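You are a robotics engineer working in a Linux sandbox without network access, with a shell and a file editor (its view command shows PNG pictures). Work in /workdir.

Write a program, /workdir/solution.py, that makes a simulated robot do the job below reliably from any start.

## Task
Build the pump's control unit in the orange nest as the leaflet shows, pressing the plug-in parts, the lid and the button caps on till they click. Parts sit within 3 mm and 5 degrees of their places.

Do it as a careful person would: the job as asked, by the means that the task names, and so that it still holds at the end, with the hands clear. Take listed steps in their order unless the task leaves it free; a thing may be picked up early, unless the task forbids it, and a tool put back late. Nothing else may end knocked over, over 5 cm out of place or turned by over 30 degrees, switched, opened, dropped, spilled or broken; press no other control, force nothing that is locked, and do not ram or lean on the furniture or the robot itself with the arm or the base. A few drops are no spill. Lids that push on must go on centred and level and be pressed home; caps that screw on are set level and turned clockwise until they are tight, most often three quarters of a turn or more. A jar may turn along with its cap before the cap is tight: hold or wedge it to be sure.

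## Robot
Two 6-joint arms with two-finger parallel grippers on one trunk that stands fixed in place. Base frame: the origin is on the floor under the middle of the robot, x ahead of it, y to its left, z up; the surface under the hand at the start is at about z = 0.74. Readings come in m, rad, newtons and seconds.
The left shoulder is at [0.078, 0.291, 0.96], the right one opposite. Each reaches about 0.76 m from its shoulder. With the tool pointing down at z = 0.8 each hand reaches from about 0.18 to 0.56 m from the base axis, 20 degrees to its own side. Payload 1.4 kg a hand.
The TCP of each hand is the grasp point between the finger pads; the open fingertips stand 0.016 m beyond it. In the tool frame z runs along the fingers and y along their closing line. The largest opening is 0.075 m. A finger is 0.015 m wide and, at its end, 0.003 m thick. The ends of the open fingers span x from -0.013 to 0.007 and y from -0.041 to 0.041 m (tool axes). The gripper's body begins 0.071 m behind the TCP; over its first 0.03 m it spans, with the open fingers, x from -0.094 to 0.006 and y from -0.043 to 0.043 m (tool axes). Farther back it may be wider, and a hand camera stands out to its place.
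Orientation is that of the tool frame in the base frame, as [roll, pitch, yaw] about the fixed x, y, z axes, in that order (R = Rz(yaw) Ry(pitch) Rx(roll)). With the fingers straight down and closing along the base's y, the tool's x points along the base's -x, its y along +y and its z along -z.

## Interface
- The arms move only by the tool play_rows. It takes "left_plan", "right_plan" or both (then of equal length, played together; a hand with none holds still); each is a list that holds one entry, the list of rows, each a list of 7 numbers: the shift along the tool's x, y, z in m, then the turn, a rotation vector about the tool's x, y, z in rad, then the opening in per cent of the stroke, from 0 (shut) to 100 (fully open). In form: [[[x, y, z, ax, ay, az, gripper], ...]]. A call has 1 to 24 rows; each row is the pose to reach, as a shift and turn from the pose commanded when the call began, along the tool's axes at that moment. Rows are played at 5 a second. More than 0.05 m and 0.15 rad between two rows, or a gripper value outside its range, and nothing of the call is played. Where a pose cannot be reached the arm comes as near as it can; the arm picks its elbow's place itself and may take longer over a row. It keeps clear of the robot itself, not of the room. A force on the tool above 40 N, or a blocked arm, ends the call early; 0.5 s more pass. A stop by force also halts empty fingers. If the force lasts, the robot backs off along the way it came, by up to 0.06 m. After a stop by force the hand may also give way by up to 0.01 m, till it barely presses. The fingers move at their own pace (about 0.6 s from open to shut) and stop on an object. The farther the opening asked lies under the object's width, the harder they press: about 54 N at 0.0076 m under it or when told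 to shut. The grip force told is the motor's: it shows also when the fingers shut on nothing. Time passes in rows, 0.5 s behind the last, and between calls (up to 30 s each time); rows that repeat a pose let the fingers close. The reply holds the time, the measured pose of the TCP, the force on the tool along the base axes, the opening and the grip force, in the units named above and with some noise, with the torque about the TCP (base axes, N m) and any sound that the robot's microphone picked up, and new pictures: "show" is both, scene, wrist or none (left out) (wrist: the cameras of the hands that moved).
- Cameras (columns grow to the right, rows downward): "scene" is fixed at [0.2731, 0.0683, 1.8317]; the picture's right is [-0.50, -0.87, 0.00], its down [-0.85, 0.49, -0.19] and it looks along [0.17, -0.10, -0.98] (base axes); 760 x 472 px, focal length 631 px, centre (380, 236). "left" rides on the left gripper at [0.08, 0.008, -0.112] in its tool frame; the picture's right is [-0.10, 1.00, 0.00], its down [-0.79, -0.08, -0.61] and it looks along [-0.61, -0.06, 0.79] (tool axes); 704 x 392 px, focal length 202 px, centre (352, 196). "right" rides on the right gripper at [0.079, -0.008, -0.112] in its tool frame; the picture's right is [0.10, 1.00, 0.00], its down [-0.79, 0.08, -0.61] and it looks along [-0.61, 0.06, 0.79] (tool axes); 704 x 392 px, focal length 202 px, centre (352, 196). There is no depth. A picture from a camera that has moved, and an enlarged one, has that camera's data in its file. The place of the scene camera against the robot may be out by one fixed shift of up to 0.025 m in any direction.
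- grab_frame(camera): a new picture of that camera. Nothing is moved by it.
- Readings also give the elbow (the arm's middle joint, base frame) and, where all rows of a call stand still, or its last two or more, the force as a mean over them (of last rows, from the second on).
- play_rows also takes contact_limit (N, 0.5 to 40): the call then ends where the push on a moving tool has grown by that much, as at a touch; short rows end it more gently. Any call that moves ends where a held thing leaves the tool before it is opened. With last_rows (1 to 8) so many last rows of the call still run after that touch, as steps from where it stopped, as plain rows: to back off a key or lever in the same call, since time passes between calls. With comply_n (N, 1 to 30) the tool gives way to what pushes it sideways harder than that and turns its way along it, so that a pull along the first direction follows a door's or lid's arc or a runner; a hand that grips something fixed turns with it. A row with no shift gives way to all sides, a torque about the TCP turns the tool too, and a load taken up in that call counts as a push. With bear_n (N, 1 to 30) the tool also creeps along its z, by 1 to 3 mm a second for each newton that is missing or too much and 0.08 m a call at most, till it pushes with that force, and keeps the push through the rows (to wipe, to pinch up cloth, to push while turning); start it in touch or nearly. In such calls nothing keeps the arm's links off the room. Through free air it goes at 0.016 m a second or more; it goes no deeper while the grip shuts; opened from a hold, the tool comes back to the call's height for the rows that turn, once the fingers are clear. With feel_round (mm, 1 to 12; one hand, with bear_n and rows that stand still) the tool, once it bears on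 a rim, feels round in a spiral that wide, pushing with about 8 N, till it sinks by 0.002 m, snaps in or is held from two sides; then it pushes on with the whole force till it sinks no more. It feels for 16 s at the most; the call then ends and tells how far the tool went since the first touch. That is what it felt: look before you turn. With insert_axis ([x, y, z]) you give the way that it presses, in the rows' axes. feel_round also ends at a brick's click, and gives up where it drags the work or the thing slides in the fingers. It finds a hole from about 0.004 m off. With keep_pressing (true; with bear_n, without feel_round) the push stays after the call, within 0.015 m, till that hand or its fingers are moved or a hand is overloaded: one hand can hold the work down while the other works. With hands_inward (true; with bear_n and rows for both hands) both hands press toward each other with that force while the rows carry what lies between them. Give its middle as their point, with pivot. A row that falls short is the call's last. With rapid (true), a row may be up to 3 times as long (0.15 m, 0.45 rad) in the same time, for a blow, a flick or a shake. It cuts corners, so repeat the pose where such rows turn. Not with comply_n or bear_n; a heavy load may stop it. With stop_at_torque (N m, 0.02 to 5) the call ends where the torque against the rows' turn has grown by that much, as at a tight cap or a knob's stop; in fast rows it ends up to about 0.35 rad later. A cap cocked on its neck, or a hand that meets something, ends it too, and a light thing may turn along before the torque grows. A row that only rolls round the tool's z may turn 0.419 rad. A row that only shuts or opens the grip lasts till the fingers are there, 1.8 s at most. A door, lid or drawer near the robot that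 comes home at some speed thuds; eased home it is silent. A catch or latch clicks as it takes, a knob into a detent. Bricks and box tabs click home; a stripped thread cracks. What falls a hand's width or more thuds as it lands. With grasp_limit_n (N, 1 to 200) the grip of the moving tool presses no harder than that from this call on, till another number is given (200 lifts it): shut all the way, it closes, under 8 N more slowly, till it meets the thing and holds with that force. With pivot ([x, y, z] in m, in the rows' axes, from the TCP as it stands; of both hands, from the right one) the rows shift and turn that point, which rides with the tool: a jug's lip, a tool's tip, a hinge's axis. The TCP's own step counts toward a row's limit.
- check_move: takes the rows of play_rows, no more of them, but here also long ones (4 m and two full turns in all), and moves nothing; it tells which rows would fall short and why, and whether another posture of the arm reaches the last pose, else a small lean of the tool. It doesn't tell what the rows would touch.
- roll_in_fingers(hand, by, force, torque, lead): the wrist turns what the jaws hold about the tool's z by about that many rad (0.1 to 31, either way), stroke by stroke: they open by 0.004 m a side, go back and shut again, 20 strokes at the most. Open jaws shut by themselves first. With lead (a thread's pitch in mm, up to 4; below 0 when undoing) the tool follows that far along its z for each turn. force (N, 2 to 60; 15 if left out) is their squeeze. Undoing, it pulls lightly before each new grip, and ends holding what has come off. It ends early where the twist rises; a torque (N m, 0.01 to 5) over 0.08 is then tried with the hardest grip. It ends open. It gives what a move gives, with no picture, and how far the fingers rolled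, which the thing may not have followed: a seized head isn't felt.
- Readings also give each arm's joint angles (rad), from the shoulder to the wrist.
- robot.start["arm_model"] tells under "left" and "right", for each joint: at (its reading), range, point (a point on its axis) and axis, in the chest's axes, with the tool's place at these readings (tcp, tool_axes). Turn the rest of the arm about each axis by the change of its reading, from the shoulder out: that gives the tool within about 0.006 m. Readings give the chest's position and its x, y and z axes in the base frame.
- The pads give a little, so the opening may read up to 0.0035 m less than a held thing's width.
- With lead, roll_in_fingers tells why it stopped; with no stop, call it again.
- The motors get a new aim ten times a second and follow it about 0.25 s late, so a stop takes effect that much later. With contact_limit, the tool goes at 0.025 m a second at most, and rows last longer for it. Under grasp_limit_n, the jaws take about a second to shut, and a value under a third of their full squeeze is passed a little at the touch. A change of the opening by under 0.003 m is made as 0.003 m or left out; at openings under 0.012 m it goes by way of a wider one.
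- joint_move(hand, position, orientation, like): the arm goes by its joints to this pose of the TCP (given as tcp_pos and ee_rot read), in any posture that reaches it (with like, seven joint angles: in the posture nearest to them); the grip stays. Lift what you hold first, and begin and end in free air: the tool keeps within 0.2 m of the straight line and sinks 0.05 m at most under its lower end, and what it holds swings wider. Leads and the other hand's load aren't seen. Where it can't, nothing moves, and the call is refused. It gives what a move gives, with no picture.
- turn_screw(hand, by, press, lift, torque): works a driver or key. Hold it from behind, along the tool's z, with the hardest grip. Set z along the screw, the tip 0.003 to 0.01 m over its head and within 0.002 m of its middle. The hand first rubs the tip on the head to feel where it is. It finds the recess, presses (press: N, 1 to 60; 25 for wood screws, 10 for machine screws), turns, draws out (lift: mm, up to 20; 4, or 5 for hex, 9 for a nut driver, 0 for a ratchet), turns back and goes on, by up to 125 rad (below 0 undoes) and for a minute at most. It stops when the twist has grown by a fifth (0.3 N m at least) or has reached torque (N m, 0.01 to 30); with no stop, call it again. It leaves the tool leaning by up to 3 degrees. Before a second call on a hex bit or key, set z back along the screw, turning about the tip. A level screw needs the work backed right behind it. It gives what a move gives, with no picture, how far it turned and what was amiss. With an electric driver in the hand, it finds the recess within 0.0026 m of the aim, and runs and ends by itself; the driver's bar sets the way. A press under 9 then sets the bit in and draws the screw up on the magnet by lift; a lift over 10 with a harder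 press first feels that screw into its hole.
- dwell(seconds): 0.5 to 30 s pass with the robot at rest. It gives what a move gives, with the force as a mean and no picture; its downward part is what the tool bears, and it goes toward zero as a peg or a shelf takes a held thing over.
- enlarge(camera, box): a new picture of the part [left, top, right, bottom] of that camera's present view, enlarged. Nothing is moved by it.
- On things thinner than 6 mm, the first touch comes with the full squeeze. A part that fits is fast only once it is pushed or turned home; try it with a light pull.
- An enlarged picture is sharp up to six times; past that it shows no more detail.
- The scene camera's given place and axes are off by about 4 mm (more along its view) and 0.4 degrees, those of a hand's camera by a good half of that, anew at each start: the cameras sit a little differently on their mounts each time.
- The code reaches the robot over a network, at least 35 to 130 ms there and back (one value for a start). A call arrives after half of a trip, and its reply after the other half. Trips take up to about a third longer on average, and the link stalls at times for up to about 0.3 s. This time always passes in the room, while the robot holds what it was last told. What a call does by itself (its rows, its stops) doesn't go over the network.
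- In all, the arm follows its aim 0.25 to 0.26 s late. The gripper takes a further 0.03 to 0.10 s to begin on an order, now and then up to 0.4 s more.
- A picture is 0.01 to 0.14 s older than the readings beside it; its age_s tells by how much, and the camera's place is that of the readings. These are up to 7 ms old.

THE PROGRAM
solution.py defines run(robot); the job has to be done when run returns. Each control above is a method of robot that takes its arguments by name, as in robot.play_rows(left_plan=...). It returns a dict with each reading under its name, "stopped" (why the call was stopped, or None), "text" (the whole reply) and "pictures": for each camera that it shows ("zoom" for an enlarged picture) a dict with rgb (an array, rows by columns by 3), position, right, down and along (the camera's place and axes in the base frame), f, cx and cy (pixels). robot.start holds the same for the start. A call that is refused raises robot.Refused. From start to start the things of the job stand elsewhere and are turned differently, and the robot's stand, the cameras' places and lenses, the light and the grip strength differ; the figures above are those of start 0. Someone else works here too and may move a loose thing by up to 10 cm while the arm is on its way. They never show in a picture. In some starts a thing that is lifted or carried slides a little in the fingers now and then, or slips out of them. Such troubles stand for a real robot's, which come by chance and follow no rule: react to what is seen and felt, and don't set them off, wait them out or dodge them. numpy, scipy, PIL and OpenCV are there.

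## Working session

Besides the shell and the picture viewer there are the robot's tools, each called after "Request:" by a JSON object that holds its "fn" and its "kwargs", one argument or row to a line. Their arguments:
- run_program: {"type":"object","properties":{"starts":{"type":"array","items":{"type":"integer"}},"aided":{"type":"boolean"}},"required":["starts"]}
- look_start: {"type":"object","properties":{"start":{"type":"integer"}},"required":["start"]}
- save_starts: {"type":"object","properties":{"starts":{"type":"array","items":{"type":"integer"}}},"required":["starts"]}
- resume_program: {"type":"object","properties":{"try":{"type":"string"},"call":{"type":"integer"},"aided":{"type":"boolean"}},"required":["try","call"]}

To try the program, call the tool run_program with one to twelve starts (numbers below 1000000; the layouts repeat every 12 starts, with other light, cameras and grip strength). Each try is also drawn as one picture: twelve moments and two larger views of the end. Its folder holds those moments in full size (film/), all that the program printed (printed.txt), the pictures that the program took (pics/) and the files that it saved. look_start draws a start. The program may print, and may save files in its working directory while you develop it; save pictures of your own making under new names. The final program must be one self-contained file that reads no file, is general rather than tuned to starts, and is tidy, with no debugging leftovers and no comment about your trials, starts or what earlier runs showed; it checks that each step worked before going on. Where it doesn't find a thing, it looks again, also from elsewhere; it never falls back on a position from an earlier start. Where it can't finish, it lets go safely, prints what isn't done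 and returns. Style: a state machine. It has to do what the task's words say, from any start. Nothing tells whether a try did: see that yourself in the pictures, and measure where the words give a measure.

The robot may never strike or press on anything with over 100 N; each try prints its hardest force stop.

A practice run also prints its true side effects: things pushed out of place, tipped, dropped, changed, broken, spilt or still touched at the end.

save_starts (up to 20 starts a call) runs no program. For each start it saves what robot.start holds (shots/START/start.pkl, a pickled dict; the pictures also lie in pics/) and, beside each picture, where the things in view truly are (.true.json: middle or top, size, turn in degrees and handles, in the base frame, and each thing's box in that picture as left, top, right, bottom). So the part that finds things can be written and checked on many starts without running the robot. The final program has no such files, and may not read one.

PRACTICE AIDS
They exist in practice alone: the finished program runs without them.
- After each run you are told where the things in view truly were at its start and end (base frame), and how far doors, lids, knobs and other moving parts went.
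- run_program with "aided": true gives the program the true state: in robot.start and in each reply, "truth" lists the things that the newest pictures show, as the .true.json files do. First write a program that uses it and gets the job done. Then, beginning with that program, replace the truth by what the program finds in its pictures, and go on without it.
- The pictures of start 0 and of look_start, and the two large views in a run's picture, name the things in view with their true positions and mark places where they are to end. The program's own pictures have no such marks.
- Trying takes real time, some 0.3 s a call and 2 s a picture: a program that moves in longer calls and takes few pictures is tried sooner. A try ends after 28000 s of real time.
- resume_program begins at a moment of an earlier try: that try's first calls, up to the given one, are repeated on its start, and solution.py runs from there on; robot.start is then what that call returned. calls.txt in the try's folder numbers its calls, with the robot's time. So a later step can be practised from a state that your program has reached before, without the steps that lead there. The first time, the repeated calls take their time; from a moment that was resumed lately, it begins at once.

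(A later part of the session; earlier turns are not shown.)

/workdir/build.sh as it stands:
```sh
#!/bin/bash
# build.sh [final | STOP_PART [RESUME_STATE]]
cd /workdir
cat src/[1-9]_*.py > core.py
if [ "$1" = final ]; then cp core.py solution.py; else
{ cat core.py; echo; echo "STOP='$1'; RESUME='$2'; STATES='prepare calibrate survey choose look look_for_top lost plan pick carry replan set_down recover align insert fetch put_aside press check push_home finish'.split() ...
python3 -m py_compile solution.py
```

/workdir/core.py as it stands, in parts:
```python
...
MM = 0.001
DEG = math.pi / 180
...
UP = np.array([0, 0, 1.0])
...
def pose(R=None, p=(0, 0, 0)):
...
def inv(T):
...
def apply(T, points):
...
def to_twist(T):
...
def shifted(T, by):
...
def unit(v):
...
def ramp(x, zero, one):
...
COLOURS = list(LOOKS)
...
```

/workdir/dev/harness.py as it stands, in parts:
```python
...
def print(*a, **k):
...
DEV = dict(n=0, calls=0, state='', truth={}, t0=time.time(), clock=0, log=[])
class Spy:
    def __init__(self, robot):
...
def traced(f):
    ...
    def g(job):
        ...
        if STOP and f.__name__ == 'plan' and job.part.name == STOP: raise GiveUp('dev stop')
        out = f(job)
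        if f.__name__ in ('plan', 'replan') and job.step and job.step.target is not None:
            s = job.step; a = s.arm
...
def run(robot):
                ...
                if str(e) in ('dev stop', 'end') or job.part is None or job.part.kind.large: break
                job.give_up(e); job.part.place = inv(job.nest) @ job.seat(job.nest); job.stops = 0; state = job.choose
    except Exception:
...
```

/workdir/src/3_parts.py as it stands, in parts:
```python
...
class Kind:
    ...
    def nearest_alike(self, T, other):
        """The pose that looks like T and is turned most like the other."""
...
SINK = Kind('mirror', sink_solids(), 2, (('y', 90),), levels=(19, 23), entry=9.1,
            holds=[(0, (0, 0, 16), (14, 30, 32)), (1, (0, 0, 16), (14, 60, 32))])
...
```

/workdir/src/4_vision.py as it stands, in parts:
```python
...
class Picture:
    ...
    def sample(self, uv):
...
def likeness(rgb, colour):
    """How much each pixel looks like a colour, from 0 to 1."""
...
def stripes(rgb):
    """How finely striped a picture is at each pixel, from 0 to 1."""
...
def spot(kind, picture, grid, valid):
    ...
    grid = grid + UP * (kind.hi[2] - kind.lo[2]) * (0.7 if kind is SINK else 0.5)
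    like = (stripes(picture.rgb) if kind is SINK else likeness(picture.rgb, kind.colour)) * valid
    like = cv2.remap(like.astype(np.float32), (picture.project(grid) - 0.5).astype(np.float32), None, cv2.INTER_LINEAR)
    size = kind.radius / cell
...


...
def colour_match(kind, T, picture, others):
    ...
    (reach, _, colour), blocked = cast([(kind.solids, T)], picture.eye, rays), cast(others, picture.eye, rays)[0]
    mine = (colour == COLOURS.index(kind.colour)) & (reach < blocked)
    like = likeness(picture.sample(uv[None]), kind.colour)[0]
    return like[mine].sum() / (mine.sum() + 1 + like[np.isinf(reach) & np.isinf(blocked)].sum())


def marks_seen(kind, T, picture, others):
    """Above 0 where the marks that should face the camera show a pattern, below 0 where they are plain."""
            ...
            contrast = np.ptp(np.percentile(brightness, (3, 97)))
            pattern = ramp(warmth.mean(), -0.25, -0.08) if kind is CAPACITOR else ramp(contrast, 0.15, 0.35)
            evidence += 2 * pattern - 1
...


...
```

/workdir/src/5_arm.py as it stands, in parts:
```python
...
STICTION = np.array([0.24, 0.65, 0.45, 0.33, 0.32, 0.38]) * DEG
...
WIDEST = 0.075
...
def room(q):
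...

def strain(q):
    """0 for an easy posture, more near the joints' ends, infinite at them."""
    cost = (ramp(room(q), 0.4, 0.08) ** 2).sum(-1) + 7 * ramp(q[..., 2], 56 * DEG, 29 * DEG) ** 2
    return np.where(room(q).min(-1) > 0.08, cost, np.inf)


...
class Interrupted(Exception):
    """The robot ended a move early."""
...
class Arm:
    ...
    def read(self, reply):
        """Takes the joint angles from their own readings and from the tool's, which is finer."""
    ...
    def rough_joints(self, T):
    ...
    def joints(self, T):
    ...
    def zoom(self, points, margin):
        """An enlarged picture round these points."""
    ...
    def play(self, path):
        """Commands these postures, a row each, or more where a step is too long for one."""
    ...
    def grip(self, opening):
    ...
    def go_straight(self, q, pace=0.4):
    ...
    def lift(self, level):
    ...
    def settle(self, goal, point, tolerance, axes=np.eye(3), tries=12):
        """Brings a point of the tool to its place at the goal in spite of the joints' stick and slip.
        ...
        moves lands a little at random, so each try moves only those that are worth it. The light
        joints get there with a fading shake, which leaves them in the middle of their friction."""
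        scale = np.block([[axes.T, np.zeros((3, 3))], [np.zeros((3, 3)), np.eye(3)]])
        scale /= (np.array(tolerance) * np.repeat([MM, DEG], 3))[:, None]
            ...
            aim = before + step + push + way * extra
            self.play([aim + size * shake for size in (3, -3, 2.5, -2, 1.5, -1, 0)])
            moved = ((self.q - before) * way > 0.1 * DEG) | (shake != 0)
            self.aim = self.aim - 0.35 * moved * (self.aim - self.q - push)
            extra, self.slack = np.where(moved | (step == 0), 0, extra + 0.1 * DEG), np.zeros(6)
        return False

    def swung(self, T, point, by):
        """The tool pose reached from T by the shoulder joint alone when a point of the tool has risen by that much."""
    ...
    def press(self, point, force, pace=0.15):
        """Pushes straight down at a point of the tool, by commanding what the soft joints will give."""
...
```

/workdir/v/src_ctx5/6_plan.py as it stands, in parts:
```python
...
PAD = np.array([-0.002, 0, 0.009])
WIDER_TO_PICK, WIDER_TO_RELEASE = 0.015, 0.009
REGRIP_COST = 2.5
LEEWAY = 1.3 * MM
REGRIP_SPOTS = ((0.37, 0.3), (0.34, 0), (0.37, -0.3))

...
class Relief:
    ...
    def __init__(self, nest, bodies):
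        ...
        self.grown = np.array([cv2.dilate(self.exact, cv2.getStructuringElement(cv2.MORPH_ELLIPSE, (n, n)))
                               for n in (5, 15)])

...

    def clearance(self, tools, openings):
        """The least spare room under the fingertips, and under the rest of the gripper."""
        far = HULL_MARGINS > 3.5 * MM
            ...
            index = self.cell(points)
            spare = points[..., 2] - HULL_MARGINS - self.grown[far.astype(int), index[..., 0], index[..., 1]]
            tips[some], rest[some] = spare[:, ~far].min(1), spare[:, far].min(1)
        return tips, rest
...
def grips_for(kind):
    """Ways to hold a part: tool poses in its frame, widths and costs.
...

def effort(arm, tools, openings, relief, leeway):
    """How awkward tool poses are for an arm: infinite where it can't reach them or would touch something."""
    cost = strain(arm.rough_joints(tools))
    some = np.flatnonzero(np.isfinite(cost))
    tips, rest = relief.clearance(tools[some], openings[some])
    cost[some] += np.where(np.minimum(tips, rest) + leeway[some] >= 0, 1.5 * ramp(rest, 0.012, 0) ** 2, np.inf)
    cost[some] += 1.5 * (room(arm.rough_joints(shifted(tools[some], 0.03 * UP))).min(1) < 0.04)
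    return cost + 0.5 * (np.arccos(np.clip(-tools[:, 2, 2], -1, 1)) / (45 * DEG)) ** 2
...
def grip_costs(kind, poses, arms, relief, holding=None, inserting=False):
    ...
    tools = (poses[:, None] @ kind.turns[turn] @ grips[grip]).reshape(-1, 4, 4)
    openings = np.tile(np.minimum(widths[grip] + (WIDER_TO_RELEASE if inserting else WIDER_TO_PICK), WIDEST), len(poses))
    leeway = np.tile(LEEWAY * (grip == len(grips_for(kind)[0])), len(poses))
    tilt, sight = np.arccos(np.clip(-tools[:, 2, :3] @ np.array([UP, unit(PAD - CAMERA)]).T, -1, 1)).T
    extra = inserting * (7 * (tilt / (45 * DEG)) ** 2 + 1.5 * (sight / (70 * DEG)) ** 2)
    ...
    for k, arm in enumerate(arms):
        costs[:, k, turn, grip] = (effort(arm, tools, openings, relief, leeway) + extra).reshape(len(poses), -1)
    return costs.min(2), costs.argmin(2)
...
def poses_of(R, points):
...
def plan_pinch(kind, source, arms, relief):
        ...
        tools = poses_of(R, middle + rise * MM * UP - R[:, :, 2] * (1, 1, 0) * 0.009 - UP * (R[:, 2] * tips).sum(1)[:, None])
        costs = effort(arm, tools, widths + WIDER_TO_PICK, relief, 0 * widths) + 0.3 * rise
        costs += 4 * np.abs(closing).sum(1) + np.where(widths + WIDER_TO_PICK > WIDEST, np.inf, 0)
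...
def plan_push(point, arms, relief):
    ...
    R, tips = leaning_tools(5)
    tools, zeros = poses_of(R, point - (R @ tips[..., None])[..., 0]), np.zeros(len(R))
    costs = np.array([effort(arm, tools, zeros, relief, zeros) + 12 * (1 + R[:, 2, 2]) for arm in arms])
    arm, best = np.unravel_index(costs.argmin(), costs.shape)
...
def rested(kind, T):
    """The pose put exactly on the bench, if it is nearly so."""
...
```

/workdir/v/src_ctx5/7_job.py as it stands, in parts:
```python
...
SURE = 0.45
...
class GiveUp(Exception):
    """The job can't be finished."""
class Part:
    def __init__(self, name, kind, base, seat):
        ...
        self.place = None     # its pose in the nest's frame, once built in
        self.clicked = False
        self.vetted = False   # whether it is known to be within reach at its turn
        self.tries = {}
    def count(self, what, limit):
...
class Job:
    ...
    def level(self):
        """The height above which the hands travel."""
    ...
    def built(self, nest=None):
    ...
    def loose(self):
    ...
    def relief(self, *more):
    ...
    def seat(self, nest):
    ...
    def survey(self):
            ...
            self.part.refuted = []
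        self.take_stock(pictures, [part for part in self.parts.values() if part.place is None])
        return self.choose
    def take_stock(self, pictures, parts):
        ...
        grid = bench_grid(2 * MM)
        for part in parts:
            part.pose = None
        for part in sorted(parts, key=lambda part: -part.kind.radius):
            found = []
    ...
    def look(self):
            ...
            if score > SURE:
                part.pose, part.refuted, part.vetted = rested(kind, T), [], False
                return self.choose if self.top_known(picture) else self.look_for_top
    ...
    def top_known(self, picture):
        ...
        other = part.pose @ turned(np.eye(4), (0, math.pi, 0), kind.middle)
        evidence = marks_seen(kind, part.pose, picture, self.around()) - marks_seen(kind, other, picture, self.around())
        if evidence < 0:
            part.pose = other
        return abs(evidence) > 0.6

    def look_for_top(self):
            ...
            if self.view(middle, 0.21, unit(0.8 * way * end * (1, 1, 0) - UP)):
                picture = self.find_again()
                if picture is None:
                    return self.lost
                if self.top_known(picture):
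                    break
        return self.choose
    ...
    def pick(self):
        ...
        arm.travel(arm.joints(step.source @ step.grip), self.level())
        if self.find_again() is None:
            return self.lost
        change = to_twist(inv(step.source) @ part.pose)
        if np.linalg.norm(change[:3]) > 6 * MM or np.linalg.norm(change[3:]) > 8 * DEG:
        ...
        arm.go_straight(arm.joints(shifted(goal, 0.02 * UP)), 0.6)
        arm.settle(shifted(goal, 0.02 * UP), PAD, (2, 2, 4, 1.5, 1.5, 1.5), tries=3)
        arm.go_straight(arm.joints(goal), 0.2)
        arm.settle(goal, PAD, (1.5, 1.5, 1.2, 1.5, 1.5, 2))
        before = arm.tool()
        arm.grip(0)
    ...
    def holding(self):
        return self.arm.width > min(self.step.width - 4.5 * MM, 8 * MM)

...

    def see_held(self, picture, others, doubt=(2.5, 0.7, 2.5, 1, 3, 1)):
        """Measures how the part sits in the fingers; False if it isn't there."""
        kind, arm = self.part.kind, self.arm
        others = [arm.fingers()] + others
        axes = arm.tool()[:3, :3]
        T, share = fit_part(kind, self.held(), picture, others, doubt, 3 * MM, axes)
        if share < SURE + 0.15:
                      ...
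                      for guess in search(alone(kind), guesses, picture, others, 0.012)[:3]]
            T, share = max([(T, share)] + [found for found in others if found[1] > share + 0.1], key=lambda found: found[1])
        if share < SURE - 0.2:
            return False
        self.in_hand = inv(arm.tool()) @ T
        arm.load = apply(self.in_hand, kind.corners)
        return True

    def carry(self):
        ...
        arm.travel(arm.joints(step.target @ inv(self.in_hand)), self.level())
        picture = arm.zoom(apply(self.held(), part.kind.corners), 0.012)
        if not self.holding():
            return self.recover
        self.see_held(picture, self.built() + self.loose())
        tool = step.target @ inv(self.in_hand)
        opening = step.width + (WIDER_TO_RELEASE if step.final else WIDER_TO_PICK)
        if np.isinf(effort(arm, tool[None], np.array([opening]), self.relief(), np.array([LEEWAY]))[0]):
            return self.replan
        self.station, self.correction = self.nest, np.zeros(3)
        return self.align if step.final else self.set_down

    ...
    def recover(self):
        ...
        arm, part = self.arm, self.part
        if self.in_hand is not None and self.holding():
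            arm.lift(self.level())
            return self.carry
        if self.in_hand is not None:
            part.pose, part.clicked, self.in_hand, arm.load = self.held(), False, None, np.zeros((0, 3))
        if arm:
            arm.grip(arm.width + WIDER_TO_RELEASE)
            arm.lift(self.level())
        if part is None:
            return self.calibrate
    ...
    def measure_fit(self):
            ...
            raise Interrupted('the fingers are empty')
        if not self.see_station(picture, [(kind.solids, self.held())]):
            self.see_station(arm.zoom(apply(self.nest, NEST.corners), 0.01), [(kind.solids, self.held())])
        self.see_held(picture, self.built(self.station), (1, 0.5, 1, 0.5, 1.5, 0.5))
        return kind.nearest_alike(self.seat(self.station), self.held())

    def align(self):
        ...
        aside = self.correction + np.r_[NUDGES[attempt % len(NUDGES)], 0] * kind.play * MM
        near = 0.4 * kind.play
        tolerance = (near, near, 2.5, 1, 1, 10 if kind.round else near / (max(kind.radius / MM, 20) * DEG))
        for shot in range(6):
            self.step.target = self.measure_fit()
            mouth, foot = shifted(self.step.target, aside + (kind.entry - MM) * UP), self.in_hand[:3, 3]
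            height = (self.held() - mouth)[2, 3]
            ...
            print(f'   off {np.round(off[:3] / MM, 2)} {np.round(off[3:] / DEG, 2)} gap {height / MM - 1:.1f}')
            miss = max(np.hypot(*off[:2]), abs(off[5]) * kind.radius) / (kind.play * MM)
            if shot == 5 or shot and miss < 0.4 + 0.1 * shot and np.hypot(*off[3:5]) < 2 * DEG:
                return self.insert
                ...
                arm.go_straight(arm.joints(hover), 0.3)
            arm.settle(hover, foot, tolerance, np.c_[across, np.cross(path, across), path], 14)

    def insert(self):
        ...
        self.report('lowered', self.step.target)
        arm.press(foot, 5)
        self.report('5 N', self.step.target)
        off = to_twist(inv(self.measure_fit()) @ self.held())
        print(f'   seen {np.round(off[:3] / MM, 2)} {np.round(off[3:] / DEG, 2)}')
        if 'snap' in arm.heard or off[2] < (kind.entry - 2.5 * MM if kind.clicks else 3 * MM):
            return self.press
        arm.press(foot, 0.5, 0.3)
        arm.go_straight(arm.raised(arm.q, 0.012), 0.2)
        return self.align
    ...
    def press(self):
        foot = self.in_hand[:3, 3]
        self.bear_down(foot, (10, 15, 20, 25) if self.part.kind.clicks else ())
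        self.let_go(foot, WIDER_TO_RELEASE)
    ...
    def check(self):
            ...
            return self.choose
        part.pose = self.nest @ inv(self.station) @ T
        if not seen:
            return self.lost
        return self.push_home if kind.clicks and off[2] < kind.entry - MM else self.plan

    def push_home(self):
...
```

View /workdir/v/o.png

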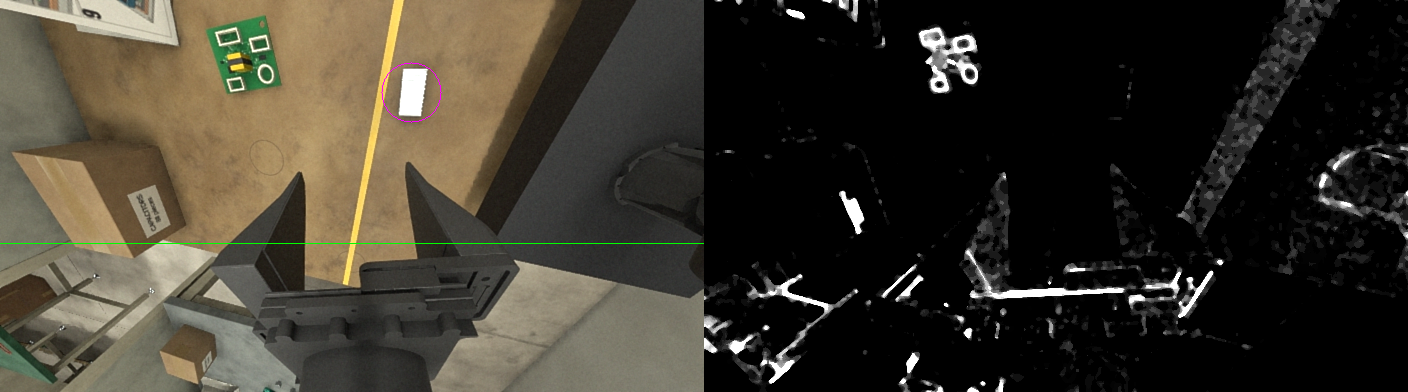

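```bash
cd /workdir; cp -r src v/src_ctx6; python3 - <<'E'
import re
def sub(path, pairs):
    s=open(path).read()
    for a,b in pairs:
        assert s.count(a)==1,(path,a,s.count(a))
        s=s.replace(a,b)
    open(path,'w').write(s)

sub('src/4_vision.py',[
("ramp(contrast, 0.15, 0.35)","ramp(contrast, 0.2, 0.38)"),
("""    like = (stripes(picture.rgb) if kind is SINK else likeness(picture.rgb, kind.colour)) * valid
    like = cv2.remap(like.astype(np.float32),""","""    like = np.maximum(stripes(picture.rgb), likeness(picture.rgb, 'white')) if kind is SINK else likeness(picture.rgb, kind.colour)
    like = cv2.remap((like * valid).astype(np.float32),"""),
("""    mine = (colour == COLOURS.index(kind.colour)) & (reach < blocked)
    like = likeness(picture.sample(uv[None]), kind.colour)[0]
    return like[mine].sum() / (mine.sum() + 1 + like[np.isinf(reach) & np.isinf(blocked)].sum())""",
"""    coloured = colour == COLOURS.index(kind.colour)
    mine = coloured & (reach < blocked)
    like = likeness(picture.sample(uv[None]), kind.colour)[0]
    return like[mine].sum() / (max(mine.sum(), 0.5 * coloured.sum()) + 1 + like[np.isinf(reach) & np.isinf(blocked)].sum())"""),
])

sub('src/5_arm.py',[
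("""            self.play([aim + size * shake for size in (3, -3, 2.5, -2, 1.5, -1, 0)])
""","""            self.play([aim + size * shake for size in (3, -3, 2.5, -2, 1.5, -1, 0)])
            if (np.abs(self.aim - self.q) > 4 * STICTION + 0.3 * DEG).any():
                self.play([self.q] * 2)
                break
"""),
("""        joints get there with a fading shake, which leaves them in the middle of their friction.\"\"\"""",
"""        joints get there with a fading shake, which leaves them in the middle of their friction.
        It ends early where the tool touches something.\"\"\""""),
])

sub('src/6_plan.py',[
("LEEWAY = 1.3 * MM\n","LEEWAY = 3.5 * MM\n"),
("for n in (5, 15)])","for n in (5, 15, 2, 7)])"),
("""    def clearance(self, tools, openings):
        \"\"\"The least spare room under the fingertips, and under the rest of the gripper.\"\"\"""",
"""    def clearance(self, tools, openings, made):
        \"\"\"The least spare room under the fingertips, and under the rest of the gripper.

        A grip that is made already has used up its margin for error, so it needs less.\"\"\""""),
("""self.grown[far.astype(int), index[..., 0], index[..., 1]]
""","""self.grown[far + 2 * made[some, None], index[..., 0], index[..., 1]]
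            spare += LEEWAY * made[some, None]
"""),
("""def effort(arm, tools, openings, relief, leeway):
    \"\"\"How awkward tool poses are for an arm: infinite where it can't reach them or would touch something.\"\"\"
    cost = strain(arm.rough_joints(tools))
    some = np.flatnonzero(np.isfinite(cost))
    tips, rest = relief.clearance(tools[some], openings[some])
    cost[some] += np.where(np.minimum(tips, rest) + leeway[some] >= 0, 1.5 * ramp(rest, 0.012, 0) ** 2, np.inf)
""","""def effort(arm, tools, widths, wider, relief, made=False):
    \"\"\"How awkward tool poses are for an arm: infinite where it can't reach them or would touch something.

    The fingers have to be clear both at the width that they hold and opened that much wider.\"\"\"
    made = np.broadcast_to(made, len(tools))
    cost = strain(arm.rough_joints(tools), np.where(made, 0.02, 0.08))
    for opening in (np.minimum(widths + wider, WIDEST), widths):
        some = np.flatnonzero(np.isfinite(cost))
        tips, rest = relief.clearance(tools[some], opening[some], made[some])
        cost[some] += np.where(np.minimum(tips, rest) >= 0, 0.75 * ramp(rest, 0.012, 0) ** 2, np.inf)
"""),
("""    openings = np.tile(np.minimum(widths[grip] + (WIDER_TO_RELEASE if inserting else WIDER_TO_PICK), WIDEST), len(poses))
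    leeway = np.tile(LEEWAY * (grip == len(grips_for(kind)[0])), len(poses))
""","""    setting = (np.tile(widths[grip], len(poses)), WIDER_TO_RELEASE if inserting else WIDER_TO_PICK, relief,
               np.tile(grip == len(grips_for(kind)[0]), len(poses)))
"""),
("effort(arm, tools, openings, relief, leeway) + extra","effort(arm, tools, *setting) + extra"),
("effort(arm, tools, widths + WIDER_TO_PICK, relief, 0 * widths)","effort(arm, tools, widths + 0.006, WIDER_TO_PICK - 0.006, relief)"),
("effort(arm, tools, zeros, relief, zeros)","effort(arm, tools, np.zeros(len(R)), 0, relief)"),
("tools, zeros = poses_of(R, point - (R @ tips[..., None])[..., 0]), np.zeros(len(R))","tools = poses_of(R, point - (R @ tips[..., None])[..., 0])"),
])
sub('src/5_arm.py',[
("def strain(q):","def strain(q, least=0.08):"),
("np.where(room(q).min(-1) > 0.08, cost, np.inf)","np.where(room(q).min(-1) > least, cost, np.inf)"),
])

sub('src/7_job.py',[
("""        self.clicked = False
""","""        self.faith = 0.0      # how sure we are which end of it is the top
        self.clicked = False
"""),
("""        self.take_stock(pictures, [part for part in self.parts.values() if part.place is None])""",
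 """        self.take_stock(pictures, [part for part in self.parts.values() if part.place is None and part.pose is None])"""),
("""        for part in parts:
            part.pose = None
        for part in sorted(parts""","""        for part in sorted(parts"""),
("part.pose, part.refuted, part.vetted = rested(kind, T), [], False","part.pose, part.refuted, part.vetted, part.faith = rested(kind, T), [], False, 0.0"),
("""        \"\"\"Turns the part's pose end for end if its marks say so; tells whether they say anything.\"\"\"""",
 """        \"\"\"Turns the part's pose end for end if its marks say so; tells whether its top is known.\"\"\""""),
("""        evidence = marks_seen(kind, part.pose, picture, self.around()) - marks_seen(kind, other, picture, self.around())
        if evidence < 0:
            part.pose = other
        return abs(evidence) > 0.6
""","""        part.faith += marks_seen(kind, part.pose, picture, self.around()) - marks_seen(kind, other, picture, self.around())
        if part.faith < 0:
            part.pose = other
        part.faith = min(abs(part.faith), 1.5)
        return part.faith > 0.6
"""),
("""        if self.find_again() is None:
            return self.lost
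        change""","""        picture = self.find_again()
        if picture is None:
            return self.lost
        self.top_known(picture)
        change"""),
("""        arm.settle(shifted(goal, 0.02 * UP), PAD, (2, 2, 4, 1.5, 1.5, 1.5), tries=3)
        arm.go_straight(arm.joints(goal), 0.2)
        arm.settle(goal, PAD, (1.5, 1.5, 1.2, 1.5, 1.5, 2))
""","""        closing = unit(goal[:3, 1] * (1, 1, 0))
        axes = np.c_[np.cross(closing, UP), closing, UP]
        arm.settle(shifted(goal, 0.02 * UP), PAD, (3, 2.5, 5, 2, 2, 2.5), axes, 3)
        arm.go_straight(arm.joints(goal), 0.2)
        arm.settle(goal, PAD, (1.8, 2.5, 1.3, 2, 2, 2.5), axes, 6)
"""),
("return self.arm.width > min(self.step.width - 4.5 * MM, 8 * MM)","return self.arm.width > np.clip(self.step.width - 4.5 * MM, MM, 8 * MM)"),
("""    def see_held(self, picture, others, doubt=(2.5, 0.7, 2.5, 1, 3, 1)):
        \"\"\"Measures how the part sits in the fingers; False if it isn't there.\"\"\"
        kind, arm = self.part.kind, self.arm
""","""    def see_held(self, picture, others, doubt=(2.5, 0.7, 2.5, 1, 3, 1)):
        \"\"\"Measures how the part sits in the fingers, in which it may have slid or swung.\"\"\"
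        kind, arm = self.part.kind, self.arm
        if not self.holding():
            raise Interrupted('the fingers are empty')
"""),
("""            T, share = max([(T, share)] + [found for found in others if found[1] > share + 0.1], key=lambda found: found[1])
        if share < SURE - 0.2:
            return False
        self.in_hand = inv(arm.tool()) @ T
        arm.load = apply(self.in_hand, kind.corners)
        return True
""","""            T, share = max([(T, share)] + [found for found in others if found[1] > max(1.25 * share, share + 0.1, 0.35)],
                           key=lambda found: found[1])
        if share > SURE - 0.2:
            self.in_hand = inv(arm.tool()) @ T
            arm.load = apply(self.in_hand, kind.corners)
"""),
("""        picture = arm.zoom(apply(self.held(), part.kind.corners), 0.012)
        if not self.holding():
            return self.recover
        self.see_held(picture, self.built() + self.loose())
        tool = step.target @ inv(self.in_hand)
        opening = step.width + (WIDER_TO_RELEASE if step.final else WIDER_TO_PICK)
        if np.isinf(effort(arm, tool[None], np.array([opening]), self.relief(), np.array([LEEWAY]))[0]):
            return self.replan
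        self.station, self.correction = self.nest, np.zeros(3)
""","""        self.see_held(arm.zoom(apply(self.held(), part.kind.corners), 0.012), self.built() + self.loose())
        tool, wider = step.target @ inv(self.in_hand), WIDER_TO_RELEASE if step.final else WIDER_TO_PICK
        if np.isinf(effort(arm, tool[None], np.array([step.width]), wider, self.relief(), True)[0]):
            return self.replan
        step.grip, self.station, self.correction = inv(self.in_hand), self.nest, np.zeros(3)
"""),
("""        if self.in_hand is not None and self.holding():
            arm.lift(self.level())
            return self.carry
        if self.in_hand is not None:
""","""        if self.in_hand is not None:
            arm.grip(0)
            if self.holding():
                arm.lift(self.level())
                return self.carry
"""),
("""        if not self.holding():
            raise Interrupted('the fingers are empty')
        if not self.see_station""","""        if not self.see_station"""),
("return kind.nearest_alike(self.seat(self.station), self.held())","return kind.nearest_alike(self.seat(self.station), self.step.target)"),
("""        near = 0.4 * kind.play
        tolerance = (near, near, 2.5, 1, 1, 10 if kind.round else near / (max(kind.radius / MM, 20) * DEG))
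        for shot in range(6):
            self.step.target = self.measure_fit()
""","""        near = 0.52 * kind.play
        tolerance = (near, near, 3, 1.3, 1.3, 10 if kind.round else near / (max(kind.radius / MM, 20) * DEG))
        for shot in range(6):
            self.step.target = self.measure_fit()
            slid = to_twist(self.in_hand @ self.step.grip)
            if np.linalg.norm(slid[3:]) > 6 * DEG or np.linalg.norm(slid[:3]) > 5 * MM:
                return self.carry
"""),
("abs(off[5]) * kind.radius) / (kind.play * MM)","abs(off[5]) * kind.radius * (not kind.round)) / (kind.play * MM)"),
("miss < 0.4 + 0.1 * shot and np.hypot(*off[3:5]) < 2 * DEG","miss < 0.5 + 0.1 * shot and np.hypot(*off[3:5]) < 2.2 * DEG"),
("np.cross(path, across), path], 14)","np.cross(path, across), path], 10)"),
("""        \"\"\"Lowers the part, bears on it lightly and looks whether it has gone in.\"\"\"""",
 """        \"\"\"Lowers the part and bears on it; unless it clicks, looks whether it has gone in or stands on the rim.\"\"\""""),
("""        arm.press(foot, 5)
        self.report('5 N', self.step.target)
        off = to_twist(inv(self.measure_fit()) @ self.held())
        print(f'   seen {np.round(off[:3] / MM, 2)} {np.round(off[3:] / DEG, 2)}')
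        if 'snap' in arm.heard or off[2] < (kind.entry - 2.5 * MM if kind.clicks else 3 * MM):
            return self.press
        arm.press(foot, 0.5, 0.3)
""","""        self.bear_down(foot, (7, 13, 19) if kind.clicks else (5,))
        self.report('borne', self.step.target)
        if 'snap' in arm.heard:
            return self.press
        off = to_twist(inv(self.measure_fit()) @ self.held())
        print(f'   seen {np.round(off[:3] / MM, 2)} {np.round(off[3:] / DEG, 2)}')
        if off[2] < (kind.entry - 3 * MM if kind.clicks else 3 * MM):
            return self.press
        sight = apply(self.held(), kind.middle) - (arm.tool() @ arm.mount)[:3, 3]
        if abs(off[2] - kind.entry) < 3 * MM:
            self.correction = 0.7 * (off[2] - kind.entry) * sight / min(sight[2], -0.1)
        arm.press(foot, 0.5, 0.3)
"""),
("self.bear_down(foot, (10, 15, 20, 25) if self.part.kind.clicks else ())","self.bear_down(foot, (24, 29) if self.part.kind.clicks else ())"),
])
E
sed -n '/    def recover/,/def on_seat/p' src/7_job.py; cat dev/t7.py | head -50
```

```text
    def recover(self):
        """After a stop, or with nothing in the fingers: backs off and takes up the work from where things are."""
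        self.stops += 1
        if self.stops > 25:
            raise GiveUp('too many moves were stopped')
        arm, part = self.arm, self.part
        if self.in_hand is not None:
            arm.grip(0)
            if self.holding():
                arm.lift(self.level())
                return self.carry
            part.pose, part.clicked, self.in_hand, arm.load = self.held(), False, None, np.zeros((0, 3))
        if arm:
            arm.grip(arm.width + WIDER_TO_RELEASE)
            arm.lift(self.level())
        if part is None:
            return self.calibrate
        return self.look if part.pose is None else self.check if self.on_seat() else self.lost

    # -------- states: building in

    def on_seat(self):
from t21 import *
class R: start=pickle.load(open('/workdir/shots/0/start.pkl','rb'))
def truth_pose(k,t):
    rest=k.rests[1 if t['tilt']>45 else 0]
    return k.placed(rest,(*t['centre'][:2],BENCH),t['yaw']*DEG+(np.pi if k in(RELAY,FUSE) else 0))
FIT={r[0]:r[1] for r in pickle.load(open('/workdir/v/Rall.pkl','rb'))}
def setup(s):
    job=Job(R)
    for i,(s2,n,t,pic,f,nest) in enumerate(D):
        if s2!=s: continue
        job.nest=nest;k=NAMES[n]
        p=next((p for p in job.parts.values() if p.kind is k and p.pose is None),None)
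        if p: p.pose=rested(k,FIT[i]) if 'cap' not in n or 'capa' in n else truth_pose(k,t)
    return job
def simulate(job,tag):
    line='';last=None
    def d(a,T): return f'{math.degrees(math.acos(min(1,-T[2,2])))*np.sign(-T[2,0]):.0f}/e{np.degrees(a.joints(T))[2]:.0f}'
    state=job.choose
    try:
      while state!=job.finish:
        state=state()
        if state==job.look: job.part.place=np.eye(4);state=job.choose;line+='?'
        if state==job.pick:
            p,st=job.part,job.step;a=st.arm
            if p is not last: line+=' | '+p.name[:4]+':'
            last=p;far=f'[{d(a,st.source@st.grip)}]' if a.joints(st.source@st.grip)[2]<45*DEG or st.target is None else ''
            if st.target is None:
                spot=job.relief().free_spots(p.kind.radius,[(0.46,0.4*a.side)])[0];line+=f' FETCH {a.hand[0]}{st.width*1000:.0f}{far}'
                p.pose=shifted(p.pose,(spot-apply(p.pose,p.kind.middle))*(1,1,0));p.vetted=False
            else:
                line+=f' {a.hand[0]}{st.width*1000:.0f}{far}'+(f'>{d(a,st.target@st.grip)}' if st.final else '');p.pose=st.target
                if st.final: p.place=inv(job.nest)@job.seat(job.nest)
            state=job.choose
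    except GiveUp as e: line+=f' GAVE UP {e} {(job.part.pose[:2,3]*1000).round()}'
    return f'{tag}{line}'
def layout(s): return simulate(setup(s),s)
if __name__=='__main__':
    with mp.Pool(2) as p: print('\n'.join(p.map(layout,[int(a) for a in sys.argv[1:]] or range(12,24))))
```

```bash
cd /workdir; cat > dev/sub.py <<'E'
def sub(path, pairs):
    path='/workdir/'+path
    s=open(path).read()
    for a,b in pairs:
        assert s.count(a)==1,(path,a,s.count(a))
        s=s.replace(a,b)
    open(path,'w').write(s)
E
cd dev; python3 - <<'E'
from sub import sub
sub('src/7_job.py',[
("self.bear_down(foot, (7, 13, 19) if kind.clicks else (5,))","self.bear_down(foot, (7, 13, 19, 25)[:2 + part.tries['attempts']] if kind.clicks else (5,))"),
("""        part.pose = self.nest @ inv(self.station) @ T
        if not seen:
            return self.lost
        return self.push_home if kind.clicks and off[2] < kind.entry - MM else self.plan
""","""        part.pose = T
        if not seen:
            return self.lost
        self.top_known(picture)
        part.pose = self.nest @ inv(self.station) @ part.pose
        return self.push_home if kind.clicks and off[2] < kind.entry and part.pose[2, 2] > 0 else self.plan
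"""),
])
sub('dev/harness.py',[
("""        out = f(job)
""","""        if DEV['clock'] > LIMIT: raise GiveUp('end')
        if f.__name__ in ('plan', 'align') and DEV['clock'] - DEV.setdefault('t_' + job.part.name, DEV['clock']) > PART_LIMIT: raise GiveUp('dev cap ' + job.part.name)
        out = f(job)
"""),
("class Spy:","LIMIT, PART_LIMIT = globals().get('LIMIT', 2200), globals().get('PART_LIMIT', 420)\nclass Spy:"),
("                job.give_up(e); job.part.place","                job.give_up(e); job.in_hand = None; job.part.place"),
])
E
cd ..; ./build.sh; cd dev; time python3 t7.py
```

```text
12 | case: l3>0/e66 | heat: l14 l60>0/e55 | boar: l20 l20>-5/e68 | capa: l20 l20>0/e55 | rela: l22 l22>5/e63 | fuse: r24[50/e38] r24 l12>-5/e50 | disp: r40 l40 l22>-10/e53 | lid: r30 l30>-10/e51 | red : l16>0/e60 | yell: r16[50/e36] l16>0/e66 | firs: r16 l16>0/e58 | seco: r16>25/e50
13 | case: l3 l3>0/e49 | heat: l60 l60>-5/e66 | boar: l25>15/e55 | capa: l20 l20>-10/e53 | rela: l22 l22>5/e50 | fuse: r19 l24 l24>25/e54 | disp: r40 l22>-15/e48 | lid: r48 l30>-20/e51 | red : l16>0/e63 | yell: l16>0/e57 | firs: r16>25/e58 | seco: l16>-15/e57
14 | case: l3>10/e46 | heat: l60 l60>-5/e56 | boar: l25>20/e45 | capa: r20 r20>-0/e57 | rela: r22 l22>20/e67 | fuse: r24 r12>-10/e54 | disp: r40 l22>-25/e47 | lid: r30>-25/e46 | red : r16>25/e54 | yell: r16>20/e49 | firs: r16>-15/e51 | seco: r16>-5/e53
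15 | case: l3>-0/e83 | heat: l60>0/e55 | boar: l20>10/e57 | capa: r20 l20>0/e55 | rela: r22 r22 l13>-5/e82 | fuse: r19 r24 l12>-5/e50 | disp: l40 l22>-10/e53 | lid: r48 l30>-10/e51 | red : l16>0/e60 | yell: r16 l16>0/e66 | firs: r16 l16>0/e58 | seco: r16>25/e51
16 | case: l3>0/e66 | heat: l14>20/e82 | boar: l25 l20>-5/e68 | capa: l30 l20 l20>0/e55 | rela: r24 r22 l13>-5/e81 | fuse: r24 l12>-5/e50 | disp: l40 l22>-10/e53 | lid: r30 l30>-10/e51 | red : l16>0/e60 | yell: r16 l16>0/e66 | firs: r16 l16>0/e58 | seco: r16[50/e35] l16>0/e55
17 | case: l3>-0/e69 | heat: l60>-5/e47 | boar: l25 l20>-5/e48 | capa: l20 l20>-5/e54 | rela: l24 l22 l13>0/e63 | fuse: l24 l24>25/e58 | disp: r40 r40 l40>20/e46 | lid: r48 l48>25/e58 | red : l16>-20/e60 | yell: l16>-5/e54 | firs: l16>-5/e51 | seco: l16>-10/e52
18 | case: r3>10/e58 | heat: l60>30/e52 | boar: l20 r20>-20/e73 | capa: l20 r20>0/e63 | rela: r24 l22 r13>10/e53 | fuse: r24 r12>-5/e59 | disp: r40 r22>-15/e48 | lid: r48>20/e46 | red : r16[35/e45] r16>-10/e52 | yell: r16>-5/e51 | firs: r16>-20/e62 | seco: r16>0/e63
19 | lid: FETCH r49[32/e54] | disp: FETCH r51[56/e44] | case: l3>0/e66 | heat: l60>0/e55 | boar: l20>25/e69 | capa: r20 l20>0/e55 | rela: r22 l13>-5/e82 | fuse: l24 l24 l12>-5/e51 | disp: r40 l22>-10/e54 | lid: r48 l30>-10/e51 | red : r16 l16>0/e61 | yell: r16 l16>0/e66 | firs: l16>-15/e57 | seco: l16>0/e56
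20 | disp: FETCH r47[53/e52] | case: l3 l3>-10/e60 | heat: l14>20/e50 | boar: l20 l20>-25/e46 | capa: r30 l20>-40/e58 | rela: r22 l13>-10/e55 | fuse: r19 l24 l24>35/e51 | disp: r40 l40>30/e51 | lid: r30 l48>30/e44 | red : r16 l16>-15/e52 | yell: r16 l16>-15/e47 | firs: l16>30/e61 | seco: l16>25/e46
21 | seco: FETCH l16[41/e58] | case: l3>10/e84 | heat: l60>0/e65 | boar: l25 l20>-5/e74 | capa: l20 l20>0/e58 | rela: r22 l13>0/e84 | fuse: l24 l12>-5/e60 | disp: r40 r40 l22>-5/e56 | lid: r30 l30>-5/e54 | red : l16>25/e80 | yell: r16[50/e42] l16>0/e65 | firs: r16 l16>0/e70 | seco: l16>0/e63
22 | capa: FETCH l27[47/e53] | case: l3>0/e65 | heat: l14 l60>0/e54 | boar: l20>-5/e68 | capa: l30 l20 l20>0/e54 | rela: l22 l13>-5/e81 | fuse: l24 l12>-5/e49 | disp: r40 l22>-10/e52 | lid: r48 l30>-10/e50 | red : r16 l16>0/e60 | yell: r16 l16>0/e65 | firs: r16 l16>0/e57 | seco: r16[50/e39] l16>0/e54
23 | case: l3>0/e77 | heat: l60>20/e73 | boar: l25 l20>-5/e74 | capa: r20 l20>0/e58 | rela: r22 l13>0/e84 | fuse: r24 l24 l12>-5/e60 | disp: r40 r40 l22>-5/e56 | lid: r48 l30>-5/e54 | red : l16>0/e70 | yell: r16 l16>0/e65 | firs: r16 l16>0/e70 | seco: l16>-5/e64
real	1m32.280s
user	2m55.332s
sys	0m5.816s
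```

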